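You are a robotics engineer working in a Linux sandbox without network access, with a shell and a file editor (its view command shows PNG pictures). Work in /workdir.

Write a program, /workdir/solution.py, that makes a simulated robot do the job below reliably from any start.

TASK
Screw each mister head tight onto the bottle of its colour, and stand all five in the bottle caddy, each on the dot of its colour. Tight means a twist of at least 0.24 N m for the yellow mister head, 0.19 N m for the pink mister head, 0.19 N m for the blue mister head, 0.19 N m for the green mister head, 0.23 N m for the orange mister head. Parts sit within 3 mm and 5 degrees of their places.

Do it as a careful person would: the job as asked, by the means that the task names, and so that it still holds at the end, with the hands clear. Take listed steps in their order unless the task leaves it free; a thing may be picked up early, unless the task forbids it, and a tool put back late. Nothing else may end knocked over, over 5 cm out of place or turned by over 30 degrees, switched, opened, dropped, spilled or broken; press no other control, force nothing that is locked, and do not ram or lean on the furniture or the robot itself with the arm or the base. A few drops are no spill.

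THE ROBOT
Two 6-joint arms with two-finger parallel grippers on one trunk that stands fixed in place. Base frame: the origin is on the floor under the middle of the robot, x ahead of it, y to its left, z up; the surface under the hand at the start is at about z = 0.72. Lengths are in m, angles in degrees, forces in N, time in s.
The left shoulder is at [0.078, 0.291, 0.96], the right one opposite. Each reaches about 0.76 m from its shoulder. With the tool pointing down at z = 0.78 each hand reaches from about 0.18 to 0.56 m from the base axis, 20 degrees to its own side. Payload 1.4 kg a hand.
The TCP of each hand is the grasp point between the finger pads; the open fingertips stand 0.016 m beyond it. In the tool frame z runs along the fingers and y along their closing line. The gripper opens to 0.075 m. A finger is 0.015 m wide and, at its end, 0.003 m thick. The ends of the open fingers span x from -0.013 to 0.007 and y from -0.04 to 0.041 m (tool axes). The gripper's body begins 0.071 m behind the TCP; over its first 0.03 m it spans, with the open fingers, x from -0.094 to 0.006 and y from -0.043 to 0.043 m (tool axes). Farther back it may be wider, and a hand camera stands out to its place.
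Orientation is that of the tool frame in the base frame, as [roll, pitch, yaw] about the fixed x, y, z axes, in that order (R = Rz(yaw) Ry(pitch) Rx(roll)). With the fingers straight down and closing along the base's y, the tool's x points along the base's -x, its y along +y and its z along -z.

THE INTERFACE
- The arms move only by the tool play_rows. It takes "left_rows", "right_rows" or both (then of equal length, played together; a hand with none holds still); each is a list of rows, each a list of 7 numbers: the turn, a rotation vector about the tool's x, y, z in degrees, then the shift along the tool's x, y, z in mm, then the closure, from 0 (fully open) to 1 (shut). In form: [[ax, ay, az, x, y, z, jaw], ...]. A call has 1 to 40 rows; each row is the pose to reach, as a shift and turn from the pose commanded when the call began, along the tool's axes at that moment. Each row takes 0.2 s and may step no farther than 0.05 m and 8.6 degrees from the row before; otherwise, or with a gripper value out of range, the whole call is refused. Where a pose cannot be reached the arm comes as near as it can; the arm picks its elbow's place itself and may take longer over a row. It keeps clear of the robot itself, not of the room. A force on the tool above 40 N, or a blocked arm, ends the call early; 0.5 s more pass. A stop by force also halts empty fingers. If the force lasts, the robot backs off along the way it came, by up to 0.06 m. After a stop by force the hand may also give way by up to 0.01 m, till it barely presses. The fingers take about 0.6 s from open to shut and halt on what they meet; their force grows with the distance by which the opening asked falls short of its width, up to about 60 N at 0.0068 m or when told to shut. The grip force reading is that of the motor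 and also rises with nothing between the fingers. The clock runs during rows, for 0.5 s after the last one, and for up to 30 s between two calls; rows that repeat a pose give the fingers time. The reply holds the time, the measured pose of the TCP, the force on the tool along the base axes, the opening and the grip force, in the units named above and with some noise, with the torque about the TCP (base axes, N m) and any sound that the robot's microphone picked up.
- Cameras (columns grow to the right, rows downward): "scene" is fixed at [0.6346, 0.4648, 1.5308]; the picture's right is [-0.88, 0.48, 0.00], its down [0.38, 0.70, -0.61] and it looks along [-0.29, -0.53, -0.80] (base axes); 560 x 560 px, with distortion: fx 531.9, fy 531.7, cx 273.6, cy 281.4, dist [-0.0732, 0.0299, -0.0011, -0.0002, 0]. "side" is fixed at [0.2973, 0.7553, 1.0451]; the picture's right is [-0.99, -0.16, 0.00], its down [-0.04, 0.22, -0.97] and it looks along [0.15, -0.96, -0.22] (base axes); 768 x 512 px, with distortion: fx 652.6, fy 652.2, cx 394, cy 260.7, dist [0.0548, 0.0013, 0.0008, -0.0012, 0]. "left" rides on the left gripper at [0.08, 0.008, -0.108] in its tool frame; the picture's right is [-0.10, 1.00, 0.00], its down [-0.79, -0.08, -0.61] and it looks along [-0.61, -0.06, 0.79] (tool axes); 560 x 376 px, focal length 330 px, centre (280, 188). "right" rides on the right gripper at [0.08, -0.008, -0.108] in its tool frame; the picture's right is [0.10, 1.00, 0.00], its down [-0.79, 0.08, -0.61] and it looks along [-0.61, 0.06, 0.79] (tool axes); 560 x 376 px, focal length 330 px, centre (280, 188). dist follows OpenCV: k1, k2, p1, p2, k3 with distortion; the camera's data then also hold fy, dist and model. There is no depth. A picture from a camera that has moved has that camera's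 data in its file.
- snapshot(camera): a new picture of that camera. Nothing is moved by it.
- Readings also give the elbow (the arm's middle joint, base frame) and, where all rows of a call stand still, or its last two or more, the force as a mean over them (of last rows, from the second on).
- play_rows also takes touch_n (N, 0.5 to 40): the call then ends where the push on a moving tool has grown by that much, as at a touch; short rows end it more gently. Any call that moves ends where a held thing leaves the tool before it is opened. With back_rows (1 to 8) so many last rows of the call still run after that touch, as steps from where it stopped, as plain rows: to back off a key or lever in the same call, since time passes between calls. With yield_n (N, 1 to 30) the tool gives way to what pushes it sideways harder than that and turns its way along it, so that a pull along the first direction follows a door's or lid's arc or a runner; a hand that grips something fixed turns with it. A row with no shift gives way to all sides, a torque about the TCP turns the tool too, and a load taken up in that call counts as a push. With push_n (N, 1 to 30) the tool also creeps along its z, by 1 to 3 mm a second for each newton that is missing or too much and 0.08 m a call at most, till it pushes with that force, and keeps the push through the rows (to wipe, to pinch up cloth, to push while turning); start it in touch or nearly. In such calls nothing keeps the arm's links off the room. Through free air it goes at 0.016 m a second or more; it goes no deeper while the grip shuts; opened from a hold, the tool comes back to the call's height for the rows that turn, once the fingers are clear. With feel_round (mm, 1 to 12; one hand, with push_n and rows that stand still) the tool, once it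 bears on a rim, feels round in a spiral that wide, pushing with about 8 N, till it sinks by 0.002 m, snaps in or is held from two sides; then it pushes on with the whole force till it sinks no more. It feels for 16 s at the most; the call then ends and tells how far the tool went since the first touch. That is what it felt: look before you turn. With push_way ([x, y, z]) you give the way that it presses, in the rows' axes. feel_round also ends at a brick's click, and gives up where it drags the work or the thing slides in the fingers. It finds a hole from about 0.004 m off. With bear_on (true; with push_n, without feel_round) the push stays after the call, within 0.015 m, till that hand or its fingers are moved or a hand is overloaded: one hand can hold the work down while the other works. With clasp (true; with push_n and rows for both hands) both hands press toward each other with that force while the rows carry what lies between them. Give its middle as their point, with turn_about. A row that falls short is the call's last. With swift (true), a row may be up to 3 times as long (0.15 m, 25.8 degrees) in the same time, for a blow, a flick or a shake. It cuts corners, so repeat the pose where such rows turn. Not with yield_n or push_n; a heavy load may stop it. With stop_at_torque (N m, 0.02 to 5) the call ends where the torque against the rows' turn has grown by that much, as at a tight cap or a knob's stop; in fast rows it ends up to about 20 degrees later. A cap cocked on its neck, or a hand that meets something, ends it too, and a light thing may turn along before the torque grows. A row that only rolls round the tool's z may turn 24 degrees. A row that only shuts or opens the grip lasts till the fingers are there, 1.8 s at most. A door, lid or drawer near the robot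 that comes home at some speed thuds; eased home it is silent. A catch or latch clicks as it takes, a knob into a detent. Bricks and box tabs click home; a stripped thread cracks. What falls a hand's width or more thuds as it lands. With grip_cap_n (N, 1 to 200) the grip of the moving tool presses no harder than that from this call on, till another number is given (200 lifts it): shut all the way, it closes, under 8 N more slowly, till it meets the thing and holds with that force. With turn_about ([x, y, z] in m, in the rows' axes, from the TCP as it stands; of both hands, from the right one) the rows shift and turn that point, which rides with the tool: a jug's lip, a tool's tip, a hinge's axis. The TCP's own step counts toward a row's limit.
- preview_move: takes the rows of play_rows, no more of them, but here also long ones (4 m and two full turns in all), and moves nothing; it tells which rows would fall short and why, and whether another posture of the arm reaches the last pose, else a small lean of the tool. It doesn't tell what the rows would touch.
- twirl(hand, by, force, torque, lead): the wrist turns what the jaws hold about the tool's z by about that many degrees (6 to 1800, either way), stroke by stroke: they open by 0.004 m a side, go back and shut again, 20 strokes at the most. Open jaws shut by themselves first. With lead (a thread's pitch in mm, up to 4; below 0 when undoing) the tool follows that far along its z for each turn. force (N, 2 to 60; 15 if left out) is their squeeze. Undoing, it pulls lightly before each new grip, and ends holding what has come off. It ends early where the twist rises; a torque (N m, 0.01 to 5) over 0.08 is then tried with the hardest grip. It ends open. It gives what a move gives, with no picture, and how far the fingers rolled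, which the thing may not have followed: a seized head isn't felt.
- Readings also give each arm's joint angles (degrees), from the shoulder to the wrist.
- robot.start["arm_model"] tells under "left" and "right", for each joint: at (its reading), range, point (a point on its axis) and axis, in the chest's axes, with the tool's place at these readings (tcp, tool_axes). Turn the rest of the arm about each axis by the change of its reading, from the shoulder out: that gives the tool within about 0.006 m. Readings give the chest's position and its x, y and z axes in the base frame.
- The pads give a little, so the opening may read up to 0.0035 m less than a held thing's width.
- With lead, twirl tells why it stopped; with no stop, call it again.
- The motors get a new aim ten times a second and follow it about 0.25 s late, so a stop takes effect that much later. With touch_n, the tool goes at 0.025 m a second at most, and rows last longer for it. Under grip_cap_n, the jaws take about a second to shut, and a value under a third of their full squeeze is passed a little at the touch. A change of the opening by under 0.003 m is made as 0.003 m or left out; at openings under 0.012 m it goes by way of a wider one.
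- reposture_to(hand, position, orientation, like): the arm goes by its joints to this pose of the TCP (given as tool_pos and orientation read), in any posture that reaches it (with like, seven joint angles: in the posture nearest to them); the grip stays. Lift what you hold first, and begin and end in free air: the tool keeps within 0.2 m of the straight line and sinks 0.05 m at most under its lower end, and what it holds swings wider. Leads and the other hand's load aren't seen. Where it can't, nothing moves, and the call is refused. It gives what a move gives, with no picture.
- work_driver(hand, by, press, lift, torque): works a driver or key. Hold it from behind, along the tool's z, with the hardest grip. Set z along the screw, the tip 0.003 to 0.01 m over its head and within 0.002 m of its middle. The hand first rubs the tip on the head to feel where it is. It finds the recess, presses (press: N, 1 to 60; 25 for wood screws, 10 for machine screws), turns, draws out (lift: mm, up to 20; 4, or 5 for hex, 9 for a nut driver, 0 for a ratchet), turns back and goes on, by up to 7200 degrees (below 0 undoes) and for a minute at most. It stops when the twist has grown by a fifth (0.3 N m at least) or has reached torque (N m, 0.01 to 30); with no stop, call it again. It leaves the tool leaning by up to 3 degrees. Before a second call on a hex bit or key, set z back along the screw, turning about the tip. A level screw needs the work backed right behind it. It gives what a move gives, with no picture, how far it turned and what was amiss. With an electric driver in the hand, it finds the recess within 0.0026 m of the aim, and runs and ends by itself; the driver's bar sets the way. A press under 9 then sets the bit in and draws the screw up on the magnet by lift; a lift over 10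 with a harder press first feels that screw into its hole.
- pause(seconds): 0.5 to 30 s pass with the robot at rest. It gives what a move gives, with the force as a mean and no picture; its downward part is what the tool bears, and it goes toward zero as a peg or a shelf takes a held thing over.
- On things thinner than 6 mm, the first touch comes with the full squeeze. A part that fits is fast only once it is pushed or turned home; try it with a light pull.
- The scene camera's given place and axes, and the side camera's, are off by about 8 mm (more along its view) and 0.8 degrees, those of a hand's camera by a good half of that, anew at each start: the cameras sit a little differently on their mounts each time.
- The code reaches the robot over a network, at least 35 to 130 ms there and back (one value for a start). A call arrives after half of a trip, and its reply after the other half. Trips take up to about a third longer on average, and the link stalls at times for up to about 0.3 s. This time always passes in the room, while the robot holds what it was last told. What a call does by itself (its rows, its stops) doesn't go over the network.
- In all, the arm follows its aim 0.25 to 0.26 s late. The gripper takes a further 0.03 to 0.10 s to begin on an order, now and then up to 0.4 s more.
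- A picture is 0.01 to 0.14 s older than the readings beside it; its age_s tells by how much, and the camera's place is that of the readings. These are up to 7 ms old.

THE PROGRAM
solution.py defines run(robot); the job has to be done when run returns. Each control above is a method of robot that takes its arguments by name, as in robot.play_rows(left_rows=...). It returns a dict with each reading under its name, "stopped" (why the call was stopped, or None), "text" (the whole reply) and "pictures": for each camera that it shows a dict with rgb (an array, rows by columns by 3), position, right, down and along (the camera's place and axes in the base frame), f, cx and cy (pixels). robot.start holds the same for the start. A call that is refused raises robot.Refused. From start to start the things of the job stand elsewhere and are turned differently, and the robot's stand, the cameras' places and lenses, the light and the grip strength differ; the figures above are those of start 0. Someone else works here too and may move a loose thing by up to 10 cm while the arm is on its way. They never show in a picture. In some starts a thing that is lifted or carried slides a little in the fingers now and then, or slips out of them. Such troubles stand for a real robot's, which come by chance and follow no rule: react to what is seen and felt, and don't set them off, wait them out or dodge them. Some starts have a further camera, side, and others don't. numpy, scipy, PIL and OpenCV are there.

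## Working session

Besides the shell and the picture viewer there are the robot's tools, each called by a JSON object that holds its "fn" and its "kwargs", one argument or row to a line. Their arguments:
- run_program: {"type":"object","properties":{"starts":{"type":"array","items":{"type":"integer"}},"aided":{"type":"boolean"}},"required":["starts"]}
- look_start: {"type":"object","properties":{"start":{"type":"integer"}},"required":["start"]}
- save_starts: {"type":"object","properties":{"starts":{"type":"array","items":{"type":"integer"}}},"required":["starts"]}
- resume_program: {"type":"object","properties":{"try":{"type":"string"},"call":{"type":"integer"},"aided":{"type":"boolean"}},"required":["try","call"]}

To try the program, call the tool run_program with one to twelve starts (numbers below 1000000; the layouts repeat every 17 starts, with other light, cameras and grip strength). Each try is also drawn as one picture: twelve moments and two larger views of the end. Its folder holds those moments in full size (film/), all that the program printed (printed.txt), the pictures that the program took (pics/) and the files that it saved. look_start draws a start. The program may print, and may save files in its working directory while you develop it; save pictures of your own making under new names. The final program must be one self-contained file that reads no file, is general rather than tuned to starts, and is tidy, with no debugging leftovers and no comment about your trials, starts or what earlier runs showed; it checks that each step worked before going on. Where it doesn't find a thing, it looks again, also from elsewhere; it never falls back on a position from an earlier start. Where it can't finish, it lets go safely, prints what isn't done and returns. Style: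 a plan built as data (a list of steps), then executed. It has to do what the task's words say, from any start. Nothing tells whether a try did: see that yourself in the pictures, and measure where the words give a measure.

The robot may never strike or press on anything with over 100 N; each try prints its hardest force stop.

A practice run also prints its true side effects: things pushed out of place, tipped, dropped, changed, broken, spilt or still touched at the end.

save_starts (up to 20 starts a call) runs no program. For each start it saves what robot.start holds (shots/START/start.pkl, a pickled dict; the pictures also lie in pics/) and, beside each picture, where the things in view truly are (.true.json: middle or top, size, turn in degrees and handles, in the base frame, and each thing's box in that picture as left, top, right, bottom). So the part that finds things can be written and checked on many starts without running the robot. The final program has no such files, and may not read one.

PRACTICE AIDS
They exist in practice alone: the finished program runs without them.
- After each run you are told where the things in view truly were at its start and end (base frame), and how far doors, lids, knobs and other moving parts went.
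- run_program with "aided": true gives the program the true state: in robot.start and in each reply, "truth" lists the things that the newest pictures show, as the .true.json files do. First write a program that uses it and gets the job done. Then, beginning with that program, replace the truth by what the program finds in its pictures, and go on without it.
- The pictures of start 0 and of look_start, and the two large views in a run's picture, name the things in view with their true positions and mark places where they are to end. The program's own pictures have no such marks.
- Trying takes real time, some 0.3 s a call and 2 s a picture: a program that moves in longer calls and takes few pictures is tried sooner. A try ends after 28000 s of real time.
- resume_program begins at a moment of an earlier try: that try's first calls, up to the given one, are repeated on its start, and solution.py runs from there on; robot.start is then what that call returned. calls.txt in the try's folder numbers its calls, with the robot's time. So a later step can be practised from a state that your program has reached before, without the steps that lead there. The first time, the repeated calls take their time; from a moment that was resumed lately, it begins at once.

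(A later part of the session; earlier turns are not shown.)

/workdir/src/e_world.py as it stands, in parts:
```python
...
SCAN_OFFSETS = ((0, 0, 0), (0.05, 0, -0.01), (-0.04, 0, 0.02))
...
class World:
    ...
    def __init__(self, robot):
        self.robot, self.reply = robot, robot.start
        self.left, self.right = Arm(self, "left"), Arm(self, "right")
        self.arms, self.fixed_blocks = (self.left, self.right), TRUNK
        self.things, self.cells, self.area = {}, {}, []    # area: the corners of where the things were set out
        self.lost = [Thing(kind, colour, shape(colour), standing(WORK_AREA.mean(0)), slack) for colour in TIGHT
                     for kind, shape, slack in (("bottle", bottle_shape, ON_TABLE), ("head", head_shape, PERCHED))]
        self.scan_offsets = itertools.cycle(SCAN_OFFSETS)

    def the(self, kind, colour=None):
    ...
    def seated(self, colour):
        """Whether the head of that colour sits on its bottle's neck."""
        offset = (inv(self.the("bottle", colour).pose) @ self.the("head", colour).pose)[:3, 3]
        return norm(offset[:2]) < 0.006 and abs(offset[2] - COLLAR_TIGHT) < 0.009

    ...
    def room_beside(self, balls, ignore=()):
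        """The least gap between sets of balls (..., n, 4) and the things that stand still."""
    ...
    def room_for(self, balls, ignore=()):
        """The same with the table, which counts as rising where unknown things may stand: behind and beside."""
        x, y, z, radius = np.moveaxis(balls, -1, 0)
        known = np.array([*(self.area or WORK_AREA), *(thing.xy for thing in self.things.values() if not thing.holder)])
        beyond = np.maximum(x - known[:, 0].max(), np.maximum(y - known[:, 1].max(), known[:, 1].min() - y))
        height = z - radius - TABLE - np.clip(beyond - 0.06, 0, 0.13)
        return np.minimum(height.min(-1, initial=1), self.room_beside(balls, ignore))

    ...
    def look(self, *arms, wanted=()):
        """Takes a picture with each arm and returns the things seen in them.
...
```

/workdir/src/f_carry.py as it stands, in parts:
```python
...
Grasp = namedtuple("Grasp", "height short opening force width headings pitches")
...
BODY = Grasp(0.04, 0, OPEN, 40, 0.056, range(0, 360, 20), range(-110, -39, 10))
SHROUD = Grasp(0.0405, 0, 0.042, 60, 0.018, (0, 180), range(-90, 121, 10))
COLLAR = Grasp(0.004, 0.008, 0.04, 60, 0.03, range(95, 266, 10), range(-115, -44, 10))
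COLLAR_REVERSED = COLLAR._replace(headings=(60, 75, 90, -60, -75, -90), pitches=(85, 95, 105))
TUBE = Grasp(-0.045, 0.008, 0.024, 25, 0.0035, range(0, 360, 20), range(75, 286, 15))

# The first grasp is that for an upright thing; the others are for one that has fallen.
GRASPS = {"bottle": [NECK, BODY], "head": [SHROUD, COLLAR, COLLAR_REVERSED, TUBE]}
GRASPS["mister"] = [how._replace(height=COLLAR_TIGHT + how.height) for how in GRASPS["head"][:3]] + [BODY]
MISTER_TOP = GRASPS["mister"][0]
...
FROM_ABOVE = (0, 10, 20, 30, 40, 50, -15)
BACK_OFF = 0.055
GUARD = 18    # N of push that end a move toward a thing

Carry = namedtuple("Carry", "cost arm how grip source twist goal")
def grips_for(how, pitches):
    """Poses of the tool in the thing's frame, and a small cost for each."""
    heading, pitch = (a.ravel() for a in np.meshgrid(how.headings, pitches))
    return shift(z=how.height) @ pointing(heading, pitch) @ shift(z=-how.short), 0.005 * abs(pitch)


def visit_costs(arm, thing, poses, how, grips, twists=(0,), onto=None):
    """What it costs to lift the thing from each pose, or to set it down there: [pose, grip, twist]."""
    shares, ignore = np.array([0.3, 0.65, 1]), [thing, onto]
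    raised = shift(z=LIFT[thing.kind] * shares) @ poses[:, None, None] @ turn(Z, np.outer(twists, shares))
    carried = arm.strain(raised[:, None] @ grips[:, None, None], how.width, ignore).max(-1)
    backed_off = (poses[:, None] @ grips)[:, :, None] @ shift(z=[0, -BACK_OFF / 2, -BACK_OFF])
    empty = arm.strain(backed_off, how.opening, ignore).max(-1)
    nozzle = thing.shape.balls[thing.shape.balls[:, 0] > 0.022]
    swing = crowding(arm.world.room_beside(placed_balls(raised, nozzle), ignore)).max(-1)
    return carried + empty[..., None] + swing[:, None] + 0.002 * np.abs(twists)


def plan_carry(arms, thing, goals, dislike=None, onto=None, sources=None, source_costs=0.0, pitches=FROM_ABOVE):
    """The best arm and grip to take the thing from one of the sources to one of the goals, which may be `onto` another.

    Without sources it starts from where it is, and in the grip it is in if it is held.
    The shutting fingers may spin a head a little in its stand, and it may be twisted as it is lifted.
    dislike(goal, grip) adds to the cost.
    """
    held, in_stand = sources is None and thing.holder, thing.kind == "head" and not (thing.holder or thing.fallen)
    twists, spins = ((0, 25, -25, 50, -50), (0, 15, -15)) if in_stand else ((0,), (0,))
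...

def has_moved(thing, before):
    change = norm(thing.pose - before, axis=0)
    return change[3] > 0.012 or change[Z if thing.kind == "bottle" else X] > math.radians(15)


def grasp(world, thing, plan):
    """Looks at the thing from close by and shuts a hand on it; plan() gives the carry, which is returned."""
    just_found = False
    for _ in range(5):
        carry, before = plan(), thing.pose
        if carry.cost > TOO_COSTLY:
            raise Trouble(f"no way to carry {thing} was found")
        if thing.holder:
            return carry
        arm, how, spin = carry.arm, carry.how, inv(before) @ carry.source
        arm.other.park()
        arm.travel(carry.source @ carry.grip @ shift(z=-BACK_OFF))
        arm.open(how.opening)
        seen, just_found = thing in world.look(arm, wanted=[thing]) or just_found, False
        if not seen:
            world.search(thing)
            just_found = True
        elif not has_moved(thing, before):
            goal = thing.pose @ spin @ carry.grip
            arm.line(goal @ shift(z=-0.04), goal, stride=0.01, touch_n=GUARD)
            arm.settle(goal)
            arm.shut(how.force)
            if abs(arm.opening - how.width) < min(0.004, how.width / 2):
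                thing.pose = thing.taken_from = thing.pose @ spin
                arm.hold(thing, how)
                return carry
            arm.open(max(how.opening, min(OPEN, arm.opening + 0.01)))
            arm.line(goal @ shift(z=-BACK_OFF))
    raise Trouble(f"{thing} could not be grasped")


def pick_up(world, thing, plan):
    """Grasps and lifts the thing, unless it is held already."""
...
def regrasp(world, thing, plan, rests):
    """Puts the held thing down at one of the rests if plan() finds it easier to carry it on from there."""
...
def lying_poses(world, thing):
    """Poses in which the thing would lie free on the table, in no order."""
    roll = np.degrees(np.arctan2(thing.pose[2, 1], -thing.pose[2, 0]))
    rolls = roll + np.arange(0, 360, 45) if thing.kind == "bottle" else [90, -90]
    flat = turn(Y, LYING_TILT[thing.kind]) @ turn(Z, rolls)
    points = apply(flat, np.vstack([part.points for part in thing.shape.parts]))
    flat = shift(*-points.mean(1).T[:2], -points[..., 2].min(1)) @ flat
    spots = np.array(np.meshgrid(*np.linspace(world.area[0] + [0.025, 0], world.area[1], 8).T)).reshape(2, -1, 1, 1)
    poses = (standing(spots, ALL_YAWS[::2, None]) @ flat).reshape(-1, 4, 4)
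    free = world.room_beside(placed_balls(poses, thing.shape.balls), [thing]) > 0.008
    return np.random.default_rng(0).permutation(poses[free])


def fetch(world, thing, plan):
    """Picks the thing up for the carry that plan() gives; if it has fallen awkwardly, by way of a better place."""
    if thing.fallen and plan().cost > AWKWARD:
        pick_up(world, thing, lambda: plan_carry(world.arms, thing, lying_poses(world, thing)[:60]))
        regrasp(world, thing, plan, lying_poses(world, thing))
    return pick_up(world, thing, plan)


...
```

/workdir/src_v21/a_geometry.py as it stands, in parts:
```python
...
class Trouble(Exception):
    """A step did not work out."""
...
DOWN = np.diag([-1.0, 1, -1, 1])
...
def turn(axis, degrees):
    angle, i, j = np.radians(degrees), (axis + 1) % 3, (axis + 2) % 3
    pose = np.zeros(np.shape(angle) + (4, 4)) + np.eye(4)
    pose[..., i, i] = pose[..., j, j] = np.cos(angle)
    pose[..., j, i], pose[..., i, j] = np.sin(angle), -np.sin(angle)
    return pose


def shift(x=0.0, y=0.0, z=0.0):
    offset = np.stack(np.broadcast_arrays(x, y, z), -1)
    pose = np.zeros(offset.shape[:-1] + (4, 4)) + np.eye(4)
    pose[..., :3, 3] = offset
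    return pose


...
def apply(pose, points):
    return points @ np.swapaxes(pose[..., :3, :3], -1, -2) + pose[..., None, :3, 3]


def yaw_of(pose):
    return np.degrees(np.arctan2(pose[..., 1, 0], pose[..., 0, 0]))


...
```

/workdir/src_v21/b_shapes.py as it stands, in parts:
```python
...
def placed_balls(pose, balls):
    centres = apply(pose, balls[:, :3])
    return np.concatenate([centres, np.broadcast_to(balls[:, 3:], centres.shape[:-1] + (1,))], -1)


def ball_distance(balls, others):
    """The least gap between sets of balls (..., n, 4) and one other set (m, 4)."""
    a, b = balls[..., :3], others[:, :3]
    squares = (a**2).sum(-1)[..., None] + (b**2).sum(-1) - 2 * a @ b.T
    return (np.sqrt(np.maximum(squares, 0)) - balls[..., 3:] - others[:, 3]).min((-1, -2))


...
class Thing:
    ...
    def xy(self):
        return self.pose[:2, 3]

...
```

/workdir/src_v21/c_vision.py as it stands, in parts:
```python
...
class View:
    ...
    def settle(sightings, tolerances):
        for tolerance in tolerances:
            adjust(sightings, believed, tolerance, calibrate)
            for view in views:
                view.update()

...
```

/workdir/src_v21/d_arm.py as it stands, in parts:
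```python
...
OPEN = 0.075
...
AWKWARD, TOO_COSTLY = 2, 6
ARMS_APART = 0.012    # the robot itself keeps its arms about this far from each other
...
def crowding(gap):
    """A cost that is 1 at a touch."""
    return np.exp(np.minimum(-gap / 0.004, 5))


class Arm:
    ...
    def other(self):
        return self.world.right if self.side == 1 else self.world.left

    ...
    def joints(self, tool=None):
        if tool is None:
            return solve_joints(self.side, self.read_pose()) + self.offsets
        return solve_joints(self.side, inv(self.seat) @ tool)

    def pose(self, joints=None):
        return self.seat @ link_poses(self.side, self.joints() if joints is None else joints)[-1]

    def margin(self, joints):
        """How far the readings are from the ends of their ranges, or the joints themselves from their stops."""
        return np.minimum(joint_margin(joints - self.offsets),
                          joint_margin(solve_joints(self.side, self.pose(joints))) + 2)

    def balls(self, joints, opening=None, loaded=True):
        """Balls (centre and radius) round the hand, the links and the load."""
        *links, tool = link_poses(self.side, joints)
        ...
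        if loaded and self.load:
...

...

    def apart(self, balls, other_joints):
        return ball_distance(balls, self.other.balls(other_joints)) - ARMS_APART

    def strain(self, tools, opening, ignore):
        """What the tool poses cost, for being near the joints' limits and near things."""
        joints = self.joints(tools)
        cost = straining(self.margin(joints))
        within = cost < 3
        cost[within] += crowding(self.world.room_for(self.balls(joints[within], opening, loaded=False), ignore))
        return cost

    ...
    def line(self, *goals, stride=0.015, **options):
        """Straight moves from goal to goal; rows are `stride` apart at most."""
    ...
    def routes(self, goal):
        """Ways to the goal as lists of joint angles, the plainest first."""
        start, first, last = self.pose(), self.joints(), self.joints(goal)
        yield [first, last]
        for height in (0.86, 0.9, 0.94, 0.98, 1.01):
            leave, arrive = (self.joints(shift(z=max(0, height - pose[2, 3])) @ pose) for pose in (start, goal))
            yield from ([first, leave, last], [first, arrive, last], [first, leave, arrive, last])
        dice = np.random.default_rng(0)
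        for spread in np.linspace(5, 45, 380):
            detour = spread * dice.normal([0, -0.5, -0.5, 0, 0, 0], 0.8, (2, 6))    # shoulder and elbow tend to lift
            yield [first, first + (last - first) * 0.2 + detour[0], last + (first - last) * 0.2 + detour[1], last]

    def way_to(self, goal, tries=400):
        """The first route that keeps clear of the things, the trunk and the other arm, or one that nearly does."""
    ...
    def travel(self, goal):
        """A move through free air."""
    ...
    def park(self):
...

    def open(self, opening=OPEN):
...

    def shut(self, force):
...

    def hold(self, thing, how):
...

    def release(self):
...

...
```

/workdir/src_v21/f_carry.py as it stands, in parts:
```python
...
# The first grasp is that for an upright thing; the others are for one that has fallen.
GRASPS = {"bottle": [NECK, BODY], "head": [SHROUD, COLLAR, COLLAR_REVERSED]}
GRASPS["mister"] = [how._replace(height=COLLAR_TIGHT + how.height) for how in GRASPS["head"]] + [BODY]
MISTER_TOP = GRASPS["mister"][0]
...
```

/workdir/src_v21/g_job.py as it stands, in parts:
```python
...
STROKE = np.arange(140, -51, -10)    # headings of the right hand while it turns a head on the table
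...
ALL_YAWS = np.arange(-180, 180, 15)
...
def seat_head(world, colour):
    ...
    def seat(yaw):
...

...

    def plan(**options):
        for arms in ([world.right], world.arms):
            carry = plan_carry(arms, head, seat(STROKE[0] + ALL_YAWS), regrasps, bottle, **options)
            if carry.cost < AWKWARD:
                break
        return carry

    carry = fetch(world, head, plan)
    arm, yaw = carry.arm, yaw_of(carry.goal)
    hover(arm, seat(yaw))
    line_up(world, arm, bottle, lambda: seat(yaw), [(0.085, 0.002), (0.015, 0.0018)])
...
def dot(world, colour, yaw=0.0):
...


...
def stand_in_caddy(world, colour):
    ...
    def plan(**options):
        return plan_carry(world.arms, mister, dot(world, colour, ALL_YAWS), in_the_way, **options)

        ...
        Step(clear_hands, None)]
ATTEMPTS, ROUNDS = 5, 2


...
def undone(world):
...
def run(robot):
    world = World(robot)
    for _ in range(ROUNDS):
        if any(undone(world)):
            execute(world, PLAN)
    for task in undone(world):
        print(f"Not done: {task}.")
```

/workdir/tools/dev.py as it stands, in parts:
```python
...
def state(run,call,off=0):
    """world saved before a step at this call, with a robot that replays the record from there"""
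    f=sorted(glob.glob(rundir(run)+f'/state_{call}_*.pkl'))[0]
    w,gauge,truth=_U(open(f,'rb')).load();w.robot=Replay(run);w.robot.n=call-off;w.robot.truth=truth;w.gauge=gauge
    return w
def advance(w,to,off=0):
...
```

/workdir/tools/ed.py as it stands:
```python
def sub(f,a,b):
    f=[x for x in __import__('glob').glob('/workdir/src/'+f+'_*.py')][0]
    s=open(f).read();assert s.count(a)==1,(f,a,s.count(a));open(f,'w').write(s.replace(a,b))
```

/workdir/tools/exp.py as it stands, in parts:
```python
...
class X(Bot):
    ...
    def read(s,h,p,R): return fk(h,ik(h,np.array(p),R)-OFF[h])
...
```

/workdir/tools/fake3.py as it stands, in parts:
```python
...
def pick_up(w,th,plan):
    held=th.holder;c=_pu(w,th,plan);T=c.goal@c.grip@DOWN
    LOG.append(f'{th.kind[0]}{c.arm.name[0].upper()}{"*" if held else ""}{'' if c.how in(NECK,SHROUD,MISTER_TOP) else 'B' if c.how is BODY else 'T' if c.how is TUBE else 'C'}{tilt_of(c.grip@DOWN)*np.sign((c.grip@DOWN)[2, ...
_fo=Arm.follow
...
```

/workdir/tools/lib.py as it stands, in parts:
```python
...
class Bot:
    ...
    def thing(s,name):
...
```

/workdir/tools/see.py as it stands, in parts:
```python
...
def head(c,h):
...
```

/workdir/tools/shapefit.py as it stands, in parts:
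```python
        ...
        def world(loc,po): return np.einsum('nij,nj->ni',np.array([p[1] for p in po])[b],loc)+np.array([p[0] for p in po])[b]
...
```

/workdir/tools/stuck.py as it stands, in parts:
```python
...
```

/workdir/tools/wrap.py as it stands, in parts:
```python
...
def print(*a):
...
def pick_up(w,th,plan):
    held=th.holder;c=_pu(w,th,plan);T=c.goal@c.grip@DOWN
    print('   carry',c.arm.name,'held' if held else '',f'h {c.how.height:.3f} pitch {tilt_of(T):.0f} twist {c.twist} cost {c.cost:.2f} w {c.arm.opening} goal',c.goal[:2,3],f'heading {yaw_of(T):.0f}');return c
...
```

```bash
cd /workdir && cat > /tmp/w.py <<'E'
exec(open('/workdir/tools/dev.py').read())
import warnings;warnings.simplefilter('ignore')
for a in sys.argv[1:]:
  run,call,colour=a.split(':');w=state(run,int(call))
  th=[t for t in w.things.values() if t.colour==colour and t.fallen][0]
  print(a,th.pose[:3,3].round(3),'tip',apply(th.pose,np.array([[0,0,-.066]]))[0].round(3),[(str(t)[4:],t.xy.round(3)) for t in w.things.values() if t is not th and norm(t.xy-th.xy)<.12])
  for how in [TUBE._replace(height=h,opening=.016) for h in(-.03,-.055)]+[COLLAR,SHROUD]:
    o=[]
    for arm in w.arms:
        grips,_=grips_for(how,how.pitches);hd,pt=(a.ravel() for a in np.meshgrid(how.headings,how.pitches))
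        T=th.pose@grips;q=arm.joints(T);m=arm.margin(q);room=w.room_for(arm.balls(q,how.opening,loaded=False),[th])
        c=visit_costs(arm,th,th.pose[None],how,grips).ravel()
        k=np.argsort(c+100*(m<-3))[:2]
        o+=[(arm.name[0],int(hd[i]),int(pt[i]),int(m[i]),round(room[i]*1000),round(float(c[i]),1)) for i in k]
    print('  ',how.height,*o)
  nozzle = th.shape.balls[th.shape.balls[:, 0] > 0.022];print('   nozzle room',w.room_beside(placed_balls(shift(z=[.027,.06,.09])@th.pose,nozzle),[th]))
E
timeout 300 python /tmp/w.py 022_start601:100:yellow 022_start601:896:orange 022_start605:520:green 022_start606:506:blue 021_start503:561:green 2>&1 | grep -v Deprec
```

```text
022_start601:100:yellow [ 0.478 -0.086  0.759] tip [ 0.529 -0.125  0.742] [('blue head', array([ 0.521, -0.105])), ('orange head', array([ 0.438, -0.11 ])), ('stand', array([ 0.44 , -0.139]))]
   -0.03 ('l', 200, 285, -10, -30, 28.6) ('l', 180, 285, -10, -15, 28.6) ('r', 320, 75, 1, -12, 34.1) ('r', 100, 240, -10, -13, 29.8)
   -0.055 ('l', 200, 285, -10, -32, 28.6) ('l', 180, 285, -10, -19, 28.6) ('r', 300, 90, -5, -28, 14.6) ('r', 80, 255, 34, -7, 121.0)
   0.004 ('l', 145, -45, 42, -6, 10.0) ('l', 155, -45, 44, -8, 11.2) ('r', 145, -45, 27, -6, 10.0) ('r', 145, -55, 16, -9, 16.2)
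   0.0405 ('l', 180, -30, 54, -15, 52.2) ('l', 180, -20, 39, -16, 53.3) ('r', 180, -10, 19, -16, 57.2) ('r', 180, 0, 12, -16, 92.2)
   nozzle room [ 0.002  -0.0035 -0.0054]
022_start601:896:orange [ 0.479 -0.004  0.78 ] tip [0.495 0.044 0.822] [('caddy', array([0.484, 0.047])), ('green bottle', array([ 0.382, -0.049])), ('yellow head', array([ 0.478, -0.086])), ('blue mister', array([ 0.516, -0.021]))]
   -0.03 ('l', 300, 225, 62, 17, 17.2) ('l', 300, 210, 52, 16, 17.2) ('r', 280, 240, 32, 16, 17.2) ('r', 260, 255, 65, 15, 17.2)
   -0.055 ('l', 300, 225, 62, 28, 17.2) ('l', 320, 195, 37, 29, 17.2) ('r', 260, 255, 57, 27, 17.2) ('r', 240, 255, 48, 19, 17.2)
   0.004 ('l', 265, -105, 34, -2, 19.5) ('l', 265, -115, 37, -2, 19.8) ('r', 265, -105, 62, -2, 19.5) ('r', 265, -115, 59, -2, 19.8)
   0.0405 ('l', 0, -90, -37, -118, 314.0) ('l', 180, -90, -44, -24, 314.0) ('r', 0, 80, -8, -34, 120.4) ('r', 0, 60, -1, -61, 316.7)
   nozzle room [-0.0114  0.0208  0.0352]
022_start605:520:green [0.368 0.049 0.774] tip [0.374 0.056 0.839] [('caddy', array([0.392, 0.04 ])), ('pink bottle', array([0.26 , 0.001])), ('green bottle', array([0.261, 0.09 ])), ('yellow mister', array([0.413, 0.112]))]
   -0.03 ('l', 20, 225, 42, 26, 5.3) ('l', 180, 165, 35, 34, 5.3) ('r', 340, 225, 68, 27, 5.3) ('r', 320, 225, 53, 26, 5.3)
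   -0.055 ('l', 20, 225, 43, 32, 5.3) ('l', 40, 225, 53, 28, 5.3) ('r', 0, 225, 67, 35, 5.3) ('r', 340, 225, 68, 34, 5.3)
   0.004 ('l', 95, -115, 12, -1, 6.8) ('l', 105, -115, 15, -5, 9.4) ('r', 95, -115, -27, -1, 302.1) ('r', 105, -115, -36, -7, 302.1)
   0.0405 ('l', 180, 120, 28, -34, 302.1) ('l', 180, 110, 15, -45, 303.1) ('r', 180, -90, -69, -59, 302.1) ('r', 0, -80, -30, -106, 302.1)
   nozzle room [-0.0066  0.0264  0.0564]
022_start606:506:blue [ 0.474 -0.08   0.737] tip [ 0.539 -0.081  0.724] [('orange head', array([ 0.404, -0.125])), ('stand', array([ 0.399, -0.153]))]
   -0.03 ('l', 0, 285, 24, -10, 69.4) ('l', 20, 285, 44, -18, 93.2) ('r', 320, 285, 24, -3, 2.1) ('r', 280, 270, 20, -8, 7.7)
   -0.055 ('l', 20, 285, 34, -12, 28.4) ('l', 0, 285, -8, -9, 15.7) ('r', 300, 285, 33, -13, 24.5) ('r', 280, 285, 48, -12, 52.0)
   0.004 ('l', 265, -45, -10, -32, 27.9) ('l', 255, -45, -10, -42, 53.0) ('r', 265, -95, 26, -17, 129.3) ('r', 265, -105, -10, -18, 29.3)
   0.0405 ('l', 180, 80, -7, -23, 22.2) ('l', 0, -40, 56, -24, 148.8) ('r', 0, -40, 41, -24, 148.8) ('r', 0, -30, 38, -23, 148.8)
   nozzle room [0.0239 0.0388 0.0389]
021_start503:561:green [ 0.483 -0.156  0.781] tip [ 0.492 -0.156  0.847] [('orange head', array([ 0.495, -0.133])), ('stand', array([ 0.492, -0.161]))]
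   -0.03 ('l', 0, 270, 26, -10, 44.6) ('l', 20, 270, 34, -11, 49.4) ('r', 20, 270, 9, -11, 49.6) ('r', 0, 255, 31, -11, 54.7)
   -0.055 ('l', 100, 255, 23, -11, 20.1) ('l', 100, 240, 6, -11, 31.0) ('r', 300, 195, 23, -11, 17.9) ('r', 280, 240, 26, -11, 17.9)
   0.004 ('l', 105, -115, 13, -5, 53.8) ('l', 115, -115, -10, -20, 26.8) ('r', 265, -115, 13, -39, 174.9) ('r', 265, -105, -2, -59, 175.0)
   0.0405 ('l', 0, -60, -10, -125, 26.8) ('l', 180, 120, -10, -24, 30.5) ('r', 0, -90, -15, -76, 175.5) ('r', 180, -90, -69, -58, 296.8)
   nozzle room [0.0218 0.0218 0.0213]
```

```bash
cd /workdir && cp -r src src_v22 && cat > /tmp/e.py <<'E'
exec(open('/workdir/tools/ed.py').read())
sub('d','''        cost[within] += crowding(self.world.room_for(self.balls(joints[within], opening, loaded=False), ignore))
        return cost''','''        cost[within] += crowding(self.world.room_for(self.balls(joints[within], opening, loaded=False), ignore))
        return cost + 100 * ~within''')
sub('d','''        dice = np.random.default_rng(0)
        for spread in np.linspace(5, 45, 380):''','''        dice = np.random.default_rng(0)
        for spread in np.linspace(5, 45, 380):''')
sub('e','''        self.scan_offsets = itertools.cycle(SCAN_OFFSETS)
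''','''        self.scan_offsets, self.dice = itertools.cycle(SCAN_OFFSETS), np.random.default_rng(0)
        self.cost_limit = TOO_COSTLY
''')
sub('e','''        return norm(offset[:2]) < 0.006 and''','''        return norm(offset[:2]) < 0.011 and''')
sub('f','''TUBE = Grasp(-0.045, 0.008, 0.024, 25, 0.0035, range(0, 360, 20), range(75, 286, 15))
''','''TUBES = [Grasp(height, 0.008, 0.018, 25, 0.0035, range(0, 360, 20), [*range(-165, -74, 15), *range(75, 181, 15)])
         for height in (-0.03, -0.053)]
''')
sub('f','''COLLAR_REVERSED, TUBE]}''','''COLLAR_REVERSED]}''')
sub('f','''GRASPS["head"][:3]] + [BODY]''','''GRASPS["head"]] + [BODY]''')
sub('f','''BACK_OFF = 0.055
''','''MEETING_SPACE = ([0.3, -0.1, 0.94], [0.45, 0.1, 1.02])
BACK_OFF = 0.055
''')
sub('f','''    swing = crowding(arm.world.room_beside(placed_balls(raised, nozzle), ignore)).max(-1)
''','''    swing = crowding(arm.world.room_beside(placed_balls(raised, nozzle), ignore)).max(-1) * (not thing.fallen)
''')
s=open('/workdir/src/f_carry.py').read()
a=s.index('def plan_carry');b=s.index('def has_moved')
s=s[:a]+'''def plan_carry(arms, thing, goals, grasps=None, dislike=None, onto=None, sources=None, source_costs=0.0,
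               pitches=FROM_ABOVE):
    """The best arm and grip to take the thing from one of the sources to one of the goals, if there are any.

    Without sources it starts from where it is, and in the grip it is in if it is held.
    The shutting fingers may spin a head a little in its stand, and it may be twisted as it is lifted.
    dislike(goal, grip) adds to the cost; the goals may be `onto` another thing.
    """
    held, in_stand = sources is None and thing.holder, thing.kind == "head" and not (thing.holder or thing.fallen)
    twists, spins = ((0, 25, -25, 50, -50), (0, 15, -15)) if in_stand else ((0,), (0,))
    if sources is None:
        sources, source_costs = thing.pose @ turn(Z, spins), 0.02 * np.abs(spins)
    grasps = grasps or GRASPS[thing.kind][:None if thing.fallen else 1]
    carries = []
    for arm, how in itertools.product([held] if held else arms, grasps):
        if arm.load not in (None, thing) or held and how is not arm.how:
            continue
        if held:
            grips, picks = arm.grip[None], np.zeros((1, 1, 1))
        else:
            grips, costs = grips_for(how, how.pitches if thing.fallen else pitches)
            steepest = np.argsort((sources[0] @ grips)[:, 2, 2])[:140]
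            grips, costs = grips[steepest], costs[steepest, None] + np.reshape(source_costs, (-1, 1, 1))
            picks = visit_costs(arm, thing, sources, how, grips, twists) + costs
        best = np.argsort(picks.min((0, 2)))[:60 if thing.fallen else 16]
        picks, grips = picks[:, best], grips[best]
        places = np.zeros((1, len(grips)))
        if goals is not None:
            places = visit_costs(arm, thing, goals, how, grips, onto=onto)[..., 0]
            places += dislike(goals[:, None], grips) if dislike else 0
        totals = picks.min((0, 2)) + places.min(0)
        k = totals.argmin()
        source, twist = np.unravel_index(picks[:, k].argmin(), (len(picks), picks.shape[2]))
        carries.append(Carry(totals[k], arm, how, grips[k], sources[source], twists[twist],
                             None if goals is None else goals[places[:, k].argmin()]))
    return min(carries, key=lambda carry: carry.cost, default=Carry(math.inf, *[None] * 6))


'''+s[b:]
open('/workdir/src/f_carry.py','w').write(s)
sub('f','''def grasp(world, thing, plan):''','''def shut_on(arm, how, goal):
    """Moves the open hand in and shuts it; tells whether it found the right width, else backs off again."""
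    arm.line(goal @ shift(z=-0.04), goal, stride=0.01, touch_n=GUARD)
    arm.settle(goal)
    arm.shut(how.force)
    if abs(arm.opening - how.width) < min(0.004, how.width / 2):
        return True
    arm.open(max(how.opening, min(OPEN, arm.opening + 0.01)))
    arm.line(goal @ shift(z=-BACK_OFF))
    return False


def grasp(world, thing, plan):''')
sub('f','''        elif not has_moved(thing, before):
            goal = thing.pose @ spin @ carry.grip
            arm.line(goal @ shift(z=-0.04), goal, stride=0.01, touch_n=GUARD)
            arm.settle(goal)
            arm.shut(how.force)
            if abs(arm.opening - how.width) < min(0.004, how.width / 2):
                thing.pose = thing.taken_from = thing.pose @ spin
                arm.hold(thing, how)
                return carry
            arm.open(max(how.opening, min(OPEN, arm.opening + 0.01)))
            arm.line(goal @ shift(z=-BACK_OFF))
''','''        elif not has_moved(thing, before) and shut_on(arm, how, thing.pose @ spin @ carry.grip):
            thing.pose = thing.taken_from = thing.pose @ spin
            arm.hold(thing, how)
            return carry
''')
sub('f','''        if carry.cost > TOO_COSTLY:
            raise Trouble(f"no way''','''        if carry.cost > world.cost_limit:
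            raise Trouble(f"no way''')
sub('f','''    return np.random.default_rng(0).permutation(poses[free])''','''    return world.dice.permutation(poses[free])''')
sub('f','''    if thing.fallen and plan().cost > AWKWARD:
        pick_up(world, thing, lambda: plan_carry(world.arms, thing, lying_poses(world, thing)[:60]))
        regrasp(world, thing, plan, lying_poses(world, thing))
    return pick_up(world, thing, plan)
''','''    if thing.fallen and (cost := plan().cost) > AWKWARD:
        rests = lying_poses(world, thing)
        lay_down = functools.partial(plan_carry, world.arms, thing, rests[:60])
        if lay_down().cost < cost:
            pick_up(world, thing, lay_down)
            regrasp(world, thing, plan, rests)
    return pick_up(world, thing, plan)


def meeting(world, giver, taker):
    """A pose in the air for the head in one hand, and a grip from above on its shroud for the other."""
    poses = shift(*world.dice.uniform(*MEETING_SPACE, (4000, 3)).T)
    poses[:, :3, :3] = Rotation.from_quat(world.dice.normal(size=(4000, 4))).as_matrix()
    poses, grips = (a.reshape(-1, 4, 4) for a in np.broadcast_arrays(poses[:, None], grips_for(SHROUD, [0])[0]))
    gives, takes = (tools[:, None] @ shift(z=[0, -BACK_OFF]) for tools in (poses @ giver.grip, poses @ grips))
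    cost = giver.strain(gives, giver.how.opening, []).max(1) + taker.strain(takes, SHROUD.opening, []).max(1)
    best = np.argsort(cost)[:80]
    for k in best:
        gap = taker.apart(taker.balls(taker.joints(takes[k]), SHROUD.opening), giver.joints(gives[k, 0]), False)
        cost[k] += crowding((gap.min() - 0.01) / 2)
    for k in best[np.argsort(cost[best])][:20]:
        if cost[k] < TOO_COSTLY and giver.way_to(gives[k, 0], 60):
            return poses[k], grips[k]
    raise Trouble(f"no place to hand {giver.load} over was found")


def hand_over(world, head):
    """The free hand takes the head by its shroud from the one that holds it by its tube."""
    giver, taker = head.holder, head.holder.other
    taker.park()
    taker.open(SHROUD.opening)
    pose, grip = meeting(world, giver, taker)
    giver.travel(pose @ giver.grip)
    taker.travel(pose @ grip @ shift(z=-BACK_OFF))
    if head not in world.look(giver, taker) or not shut_on(taker, SHROUD, head.pose @ grip):
        raise Trouble(f"{head} could not be handed over")
    taker.hold(giver.release(), SHROUD)
    giver.open(giver.how.opening)
    giver.line(giver.pose() @ shift(z=-BACK_OFF), stride=0.012)
''')
sub('d','''    def apart(self, balls, other_joints):
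        return ball_distance(balls, self.other.balls(other_joints)) - ARMS_APART''','''    def apart(self, balls, other_joints, loaded=True):
        return ball_distance(balls, self.other.balls(other_joints, loaded=loaded)) - ARMS_APART''')
sub('g','''    def plan(**options):
        for arms in ([world.right], world.arms):
            carry = plan_carry(arms, head, seat(STROKE[0] + ALL_YAWS), regrasps, bottle, **options)
            if carry.cost < AWKWARD:
                break
        return carry

    carry = fetch(world, head, plan)
    arm, yaw = carry.arm, yaw_of(carry.goal)
''','''    def plan():
        for arms in ([world.right], world.arms):
            carry = plan_carry(arms, head, seat(STROKE[0] + ALL_YAWS), [SHROUD], regrasps, bottle)
            if carry.cost < AWKWARD:
                break
        return carry

    if head.fallen and plan().cost > AWKWARD:
        fetch(world, head, functools.partial(plan_carry, world.arms, head, None, TUBES))
        hand_over(world, head)
    carry = pick_up(world, head, plan)
    arm, yaw, head.fallen = carry.arm, yaw_of(carry.goal), False
''')
sub('g','''dot(world, colour, ALL_YAWS), in_the_way, **options)''','''dot(world, colour, ALL_YAWS), dislike=in_the_way, **options)''')
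sub('g','''ATTEMPTS, ROUNDS = 5, 2
''','''ATTEMPTS = 5
''')
sub('g','''    for _ in range(ROUNDS):
        if any(undone(world)):
''','''    for cost_limit in (TOO_COSTLY, 3 * TOO_COSTLY):    # what is left over is tried again, in tighter spots too
        if any(undone(world)):
            world.cost_limit = cost_limit
''')
for f in('wrap','fake3'):
    s=open(f'/workdir/tools/{f}.py').read()
    s=s.replace("T=c.goal@c.grip@DOWN","c=c._replace(goal=th.pose) if c.goal is None else c;T=c.goal@c.grip@DOWN").replace("c.how is TUBE","c.how in TUBES")
    open(f'/workdir/tools/{f}.py','w').write(s)
s=open('/workdir/tools/dev.py').read().replace("w.gauge=gauge\n","w.gauge=gauge;w.dice=getattr(w,'dice',np.random.default_rng(0));w.cost_limit=getattr(w,'cost_limit',6)\n    for a in w.arms:\n        if a.how: a.how=next((h for h in [*TUBES,*sum(GRASPS.values(),[])] if h==a.how),a.how)\n");open('/workdir/tools/dev.py','w').write(s)
E
python /tmp/e.py; grep -n "how is" src/*.py; timeout 500 python tools/stuck.py 022_start601:100:yellow 022_start601:896:orange 022_start605:520:green 022_start606:506:blue 021_start503:561:green 021_start503:672:green 020_start402:352:blue 020_start407:204:pink 2>&1 | grep -v Deprec | cut -c1-220
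```

```text
src/f_carry.py:61:        if arm.load not in (None, thing) or held and how is not arm.how:
022_start601:100:yellow the yellow head [ 0.478 -0.086  0.759] tilt 76 FAIL no way to carry the yellow head wa FAIL no way to carry the yellow head wa t8
022_start601:896:orange the orange head [ 0.479 -0.004  0.78 ] tilt 130 hRT-90/0:0.5 hL*-0/0:0.4 t3
022_start605:520:green the green head [0.368 0.049 0.774] tilt 172 hRT-120/0:0.6 hL*0/0:0.3 t2
022_start606:506:blue the blue head [ 0.474 -0.08   0.737] tilt 79 [grasp m15 c-6] hRT-75/0:3.0 hL*0/0:0.3 t8
021_start503:561:green the green head [ 0.483 -0.156  0.781] tilt 172 FAIL no way to carry the green head was FAIL no way to carry the green head was t7
021_start503:672:green the green head [ 0.483 -0.156  0.781] tilt 172 hRT-120/0:0.6 hL*0/0:0.3 t2
020_start402:352:blue the blue head [0.324 0.069 0.753] tilt 85 hRT-75/0:0.4 hL*0/0:0.3 t3
020_start407:204:pink the pink head [ 0.209 -0.048  0.739] tilt 99 [grasp m21 c-6] hLT90/0:1.7 hR*-0/0:0.0 t3
```

```bash
cd /workdir; ls; wc -l src/*; ls runs | tail -30
```

```text
e1.py
e10.py
e2.py
e3.py
e4.py
e5.py
e6.py
e7.py
e8.py
e9.py
out
pics
runs
shots
solution.py
src
src_v18
src_v21
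src_v22
start0
tools
  124 src/a_geometry.py
  194 src/b_shapes.py
  452 src/c_vision.py
  241 src/d_arm.py
  230 src/e_world.py
  265 src/f_carry.py
  325 src/g_job.py
 1831 total
019_start309
019_start310
020_start401
020_start402
020_start403
020_start404
020_start405
020_start406
020_start407
020_start408
021_start501
021_start502
021_start503
021_start504
021_start505
021_start506
021_start507
021_start508
021_start509
021_start510
021_start511
021_start512
022_start601
022_start602
022_start603
022_start604
022_start605
022_start606
022_start607
022_start608
```

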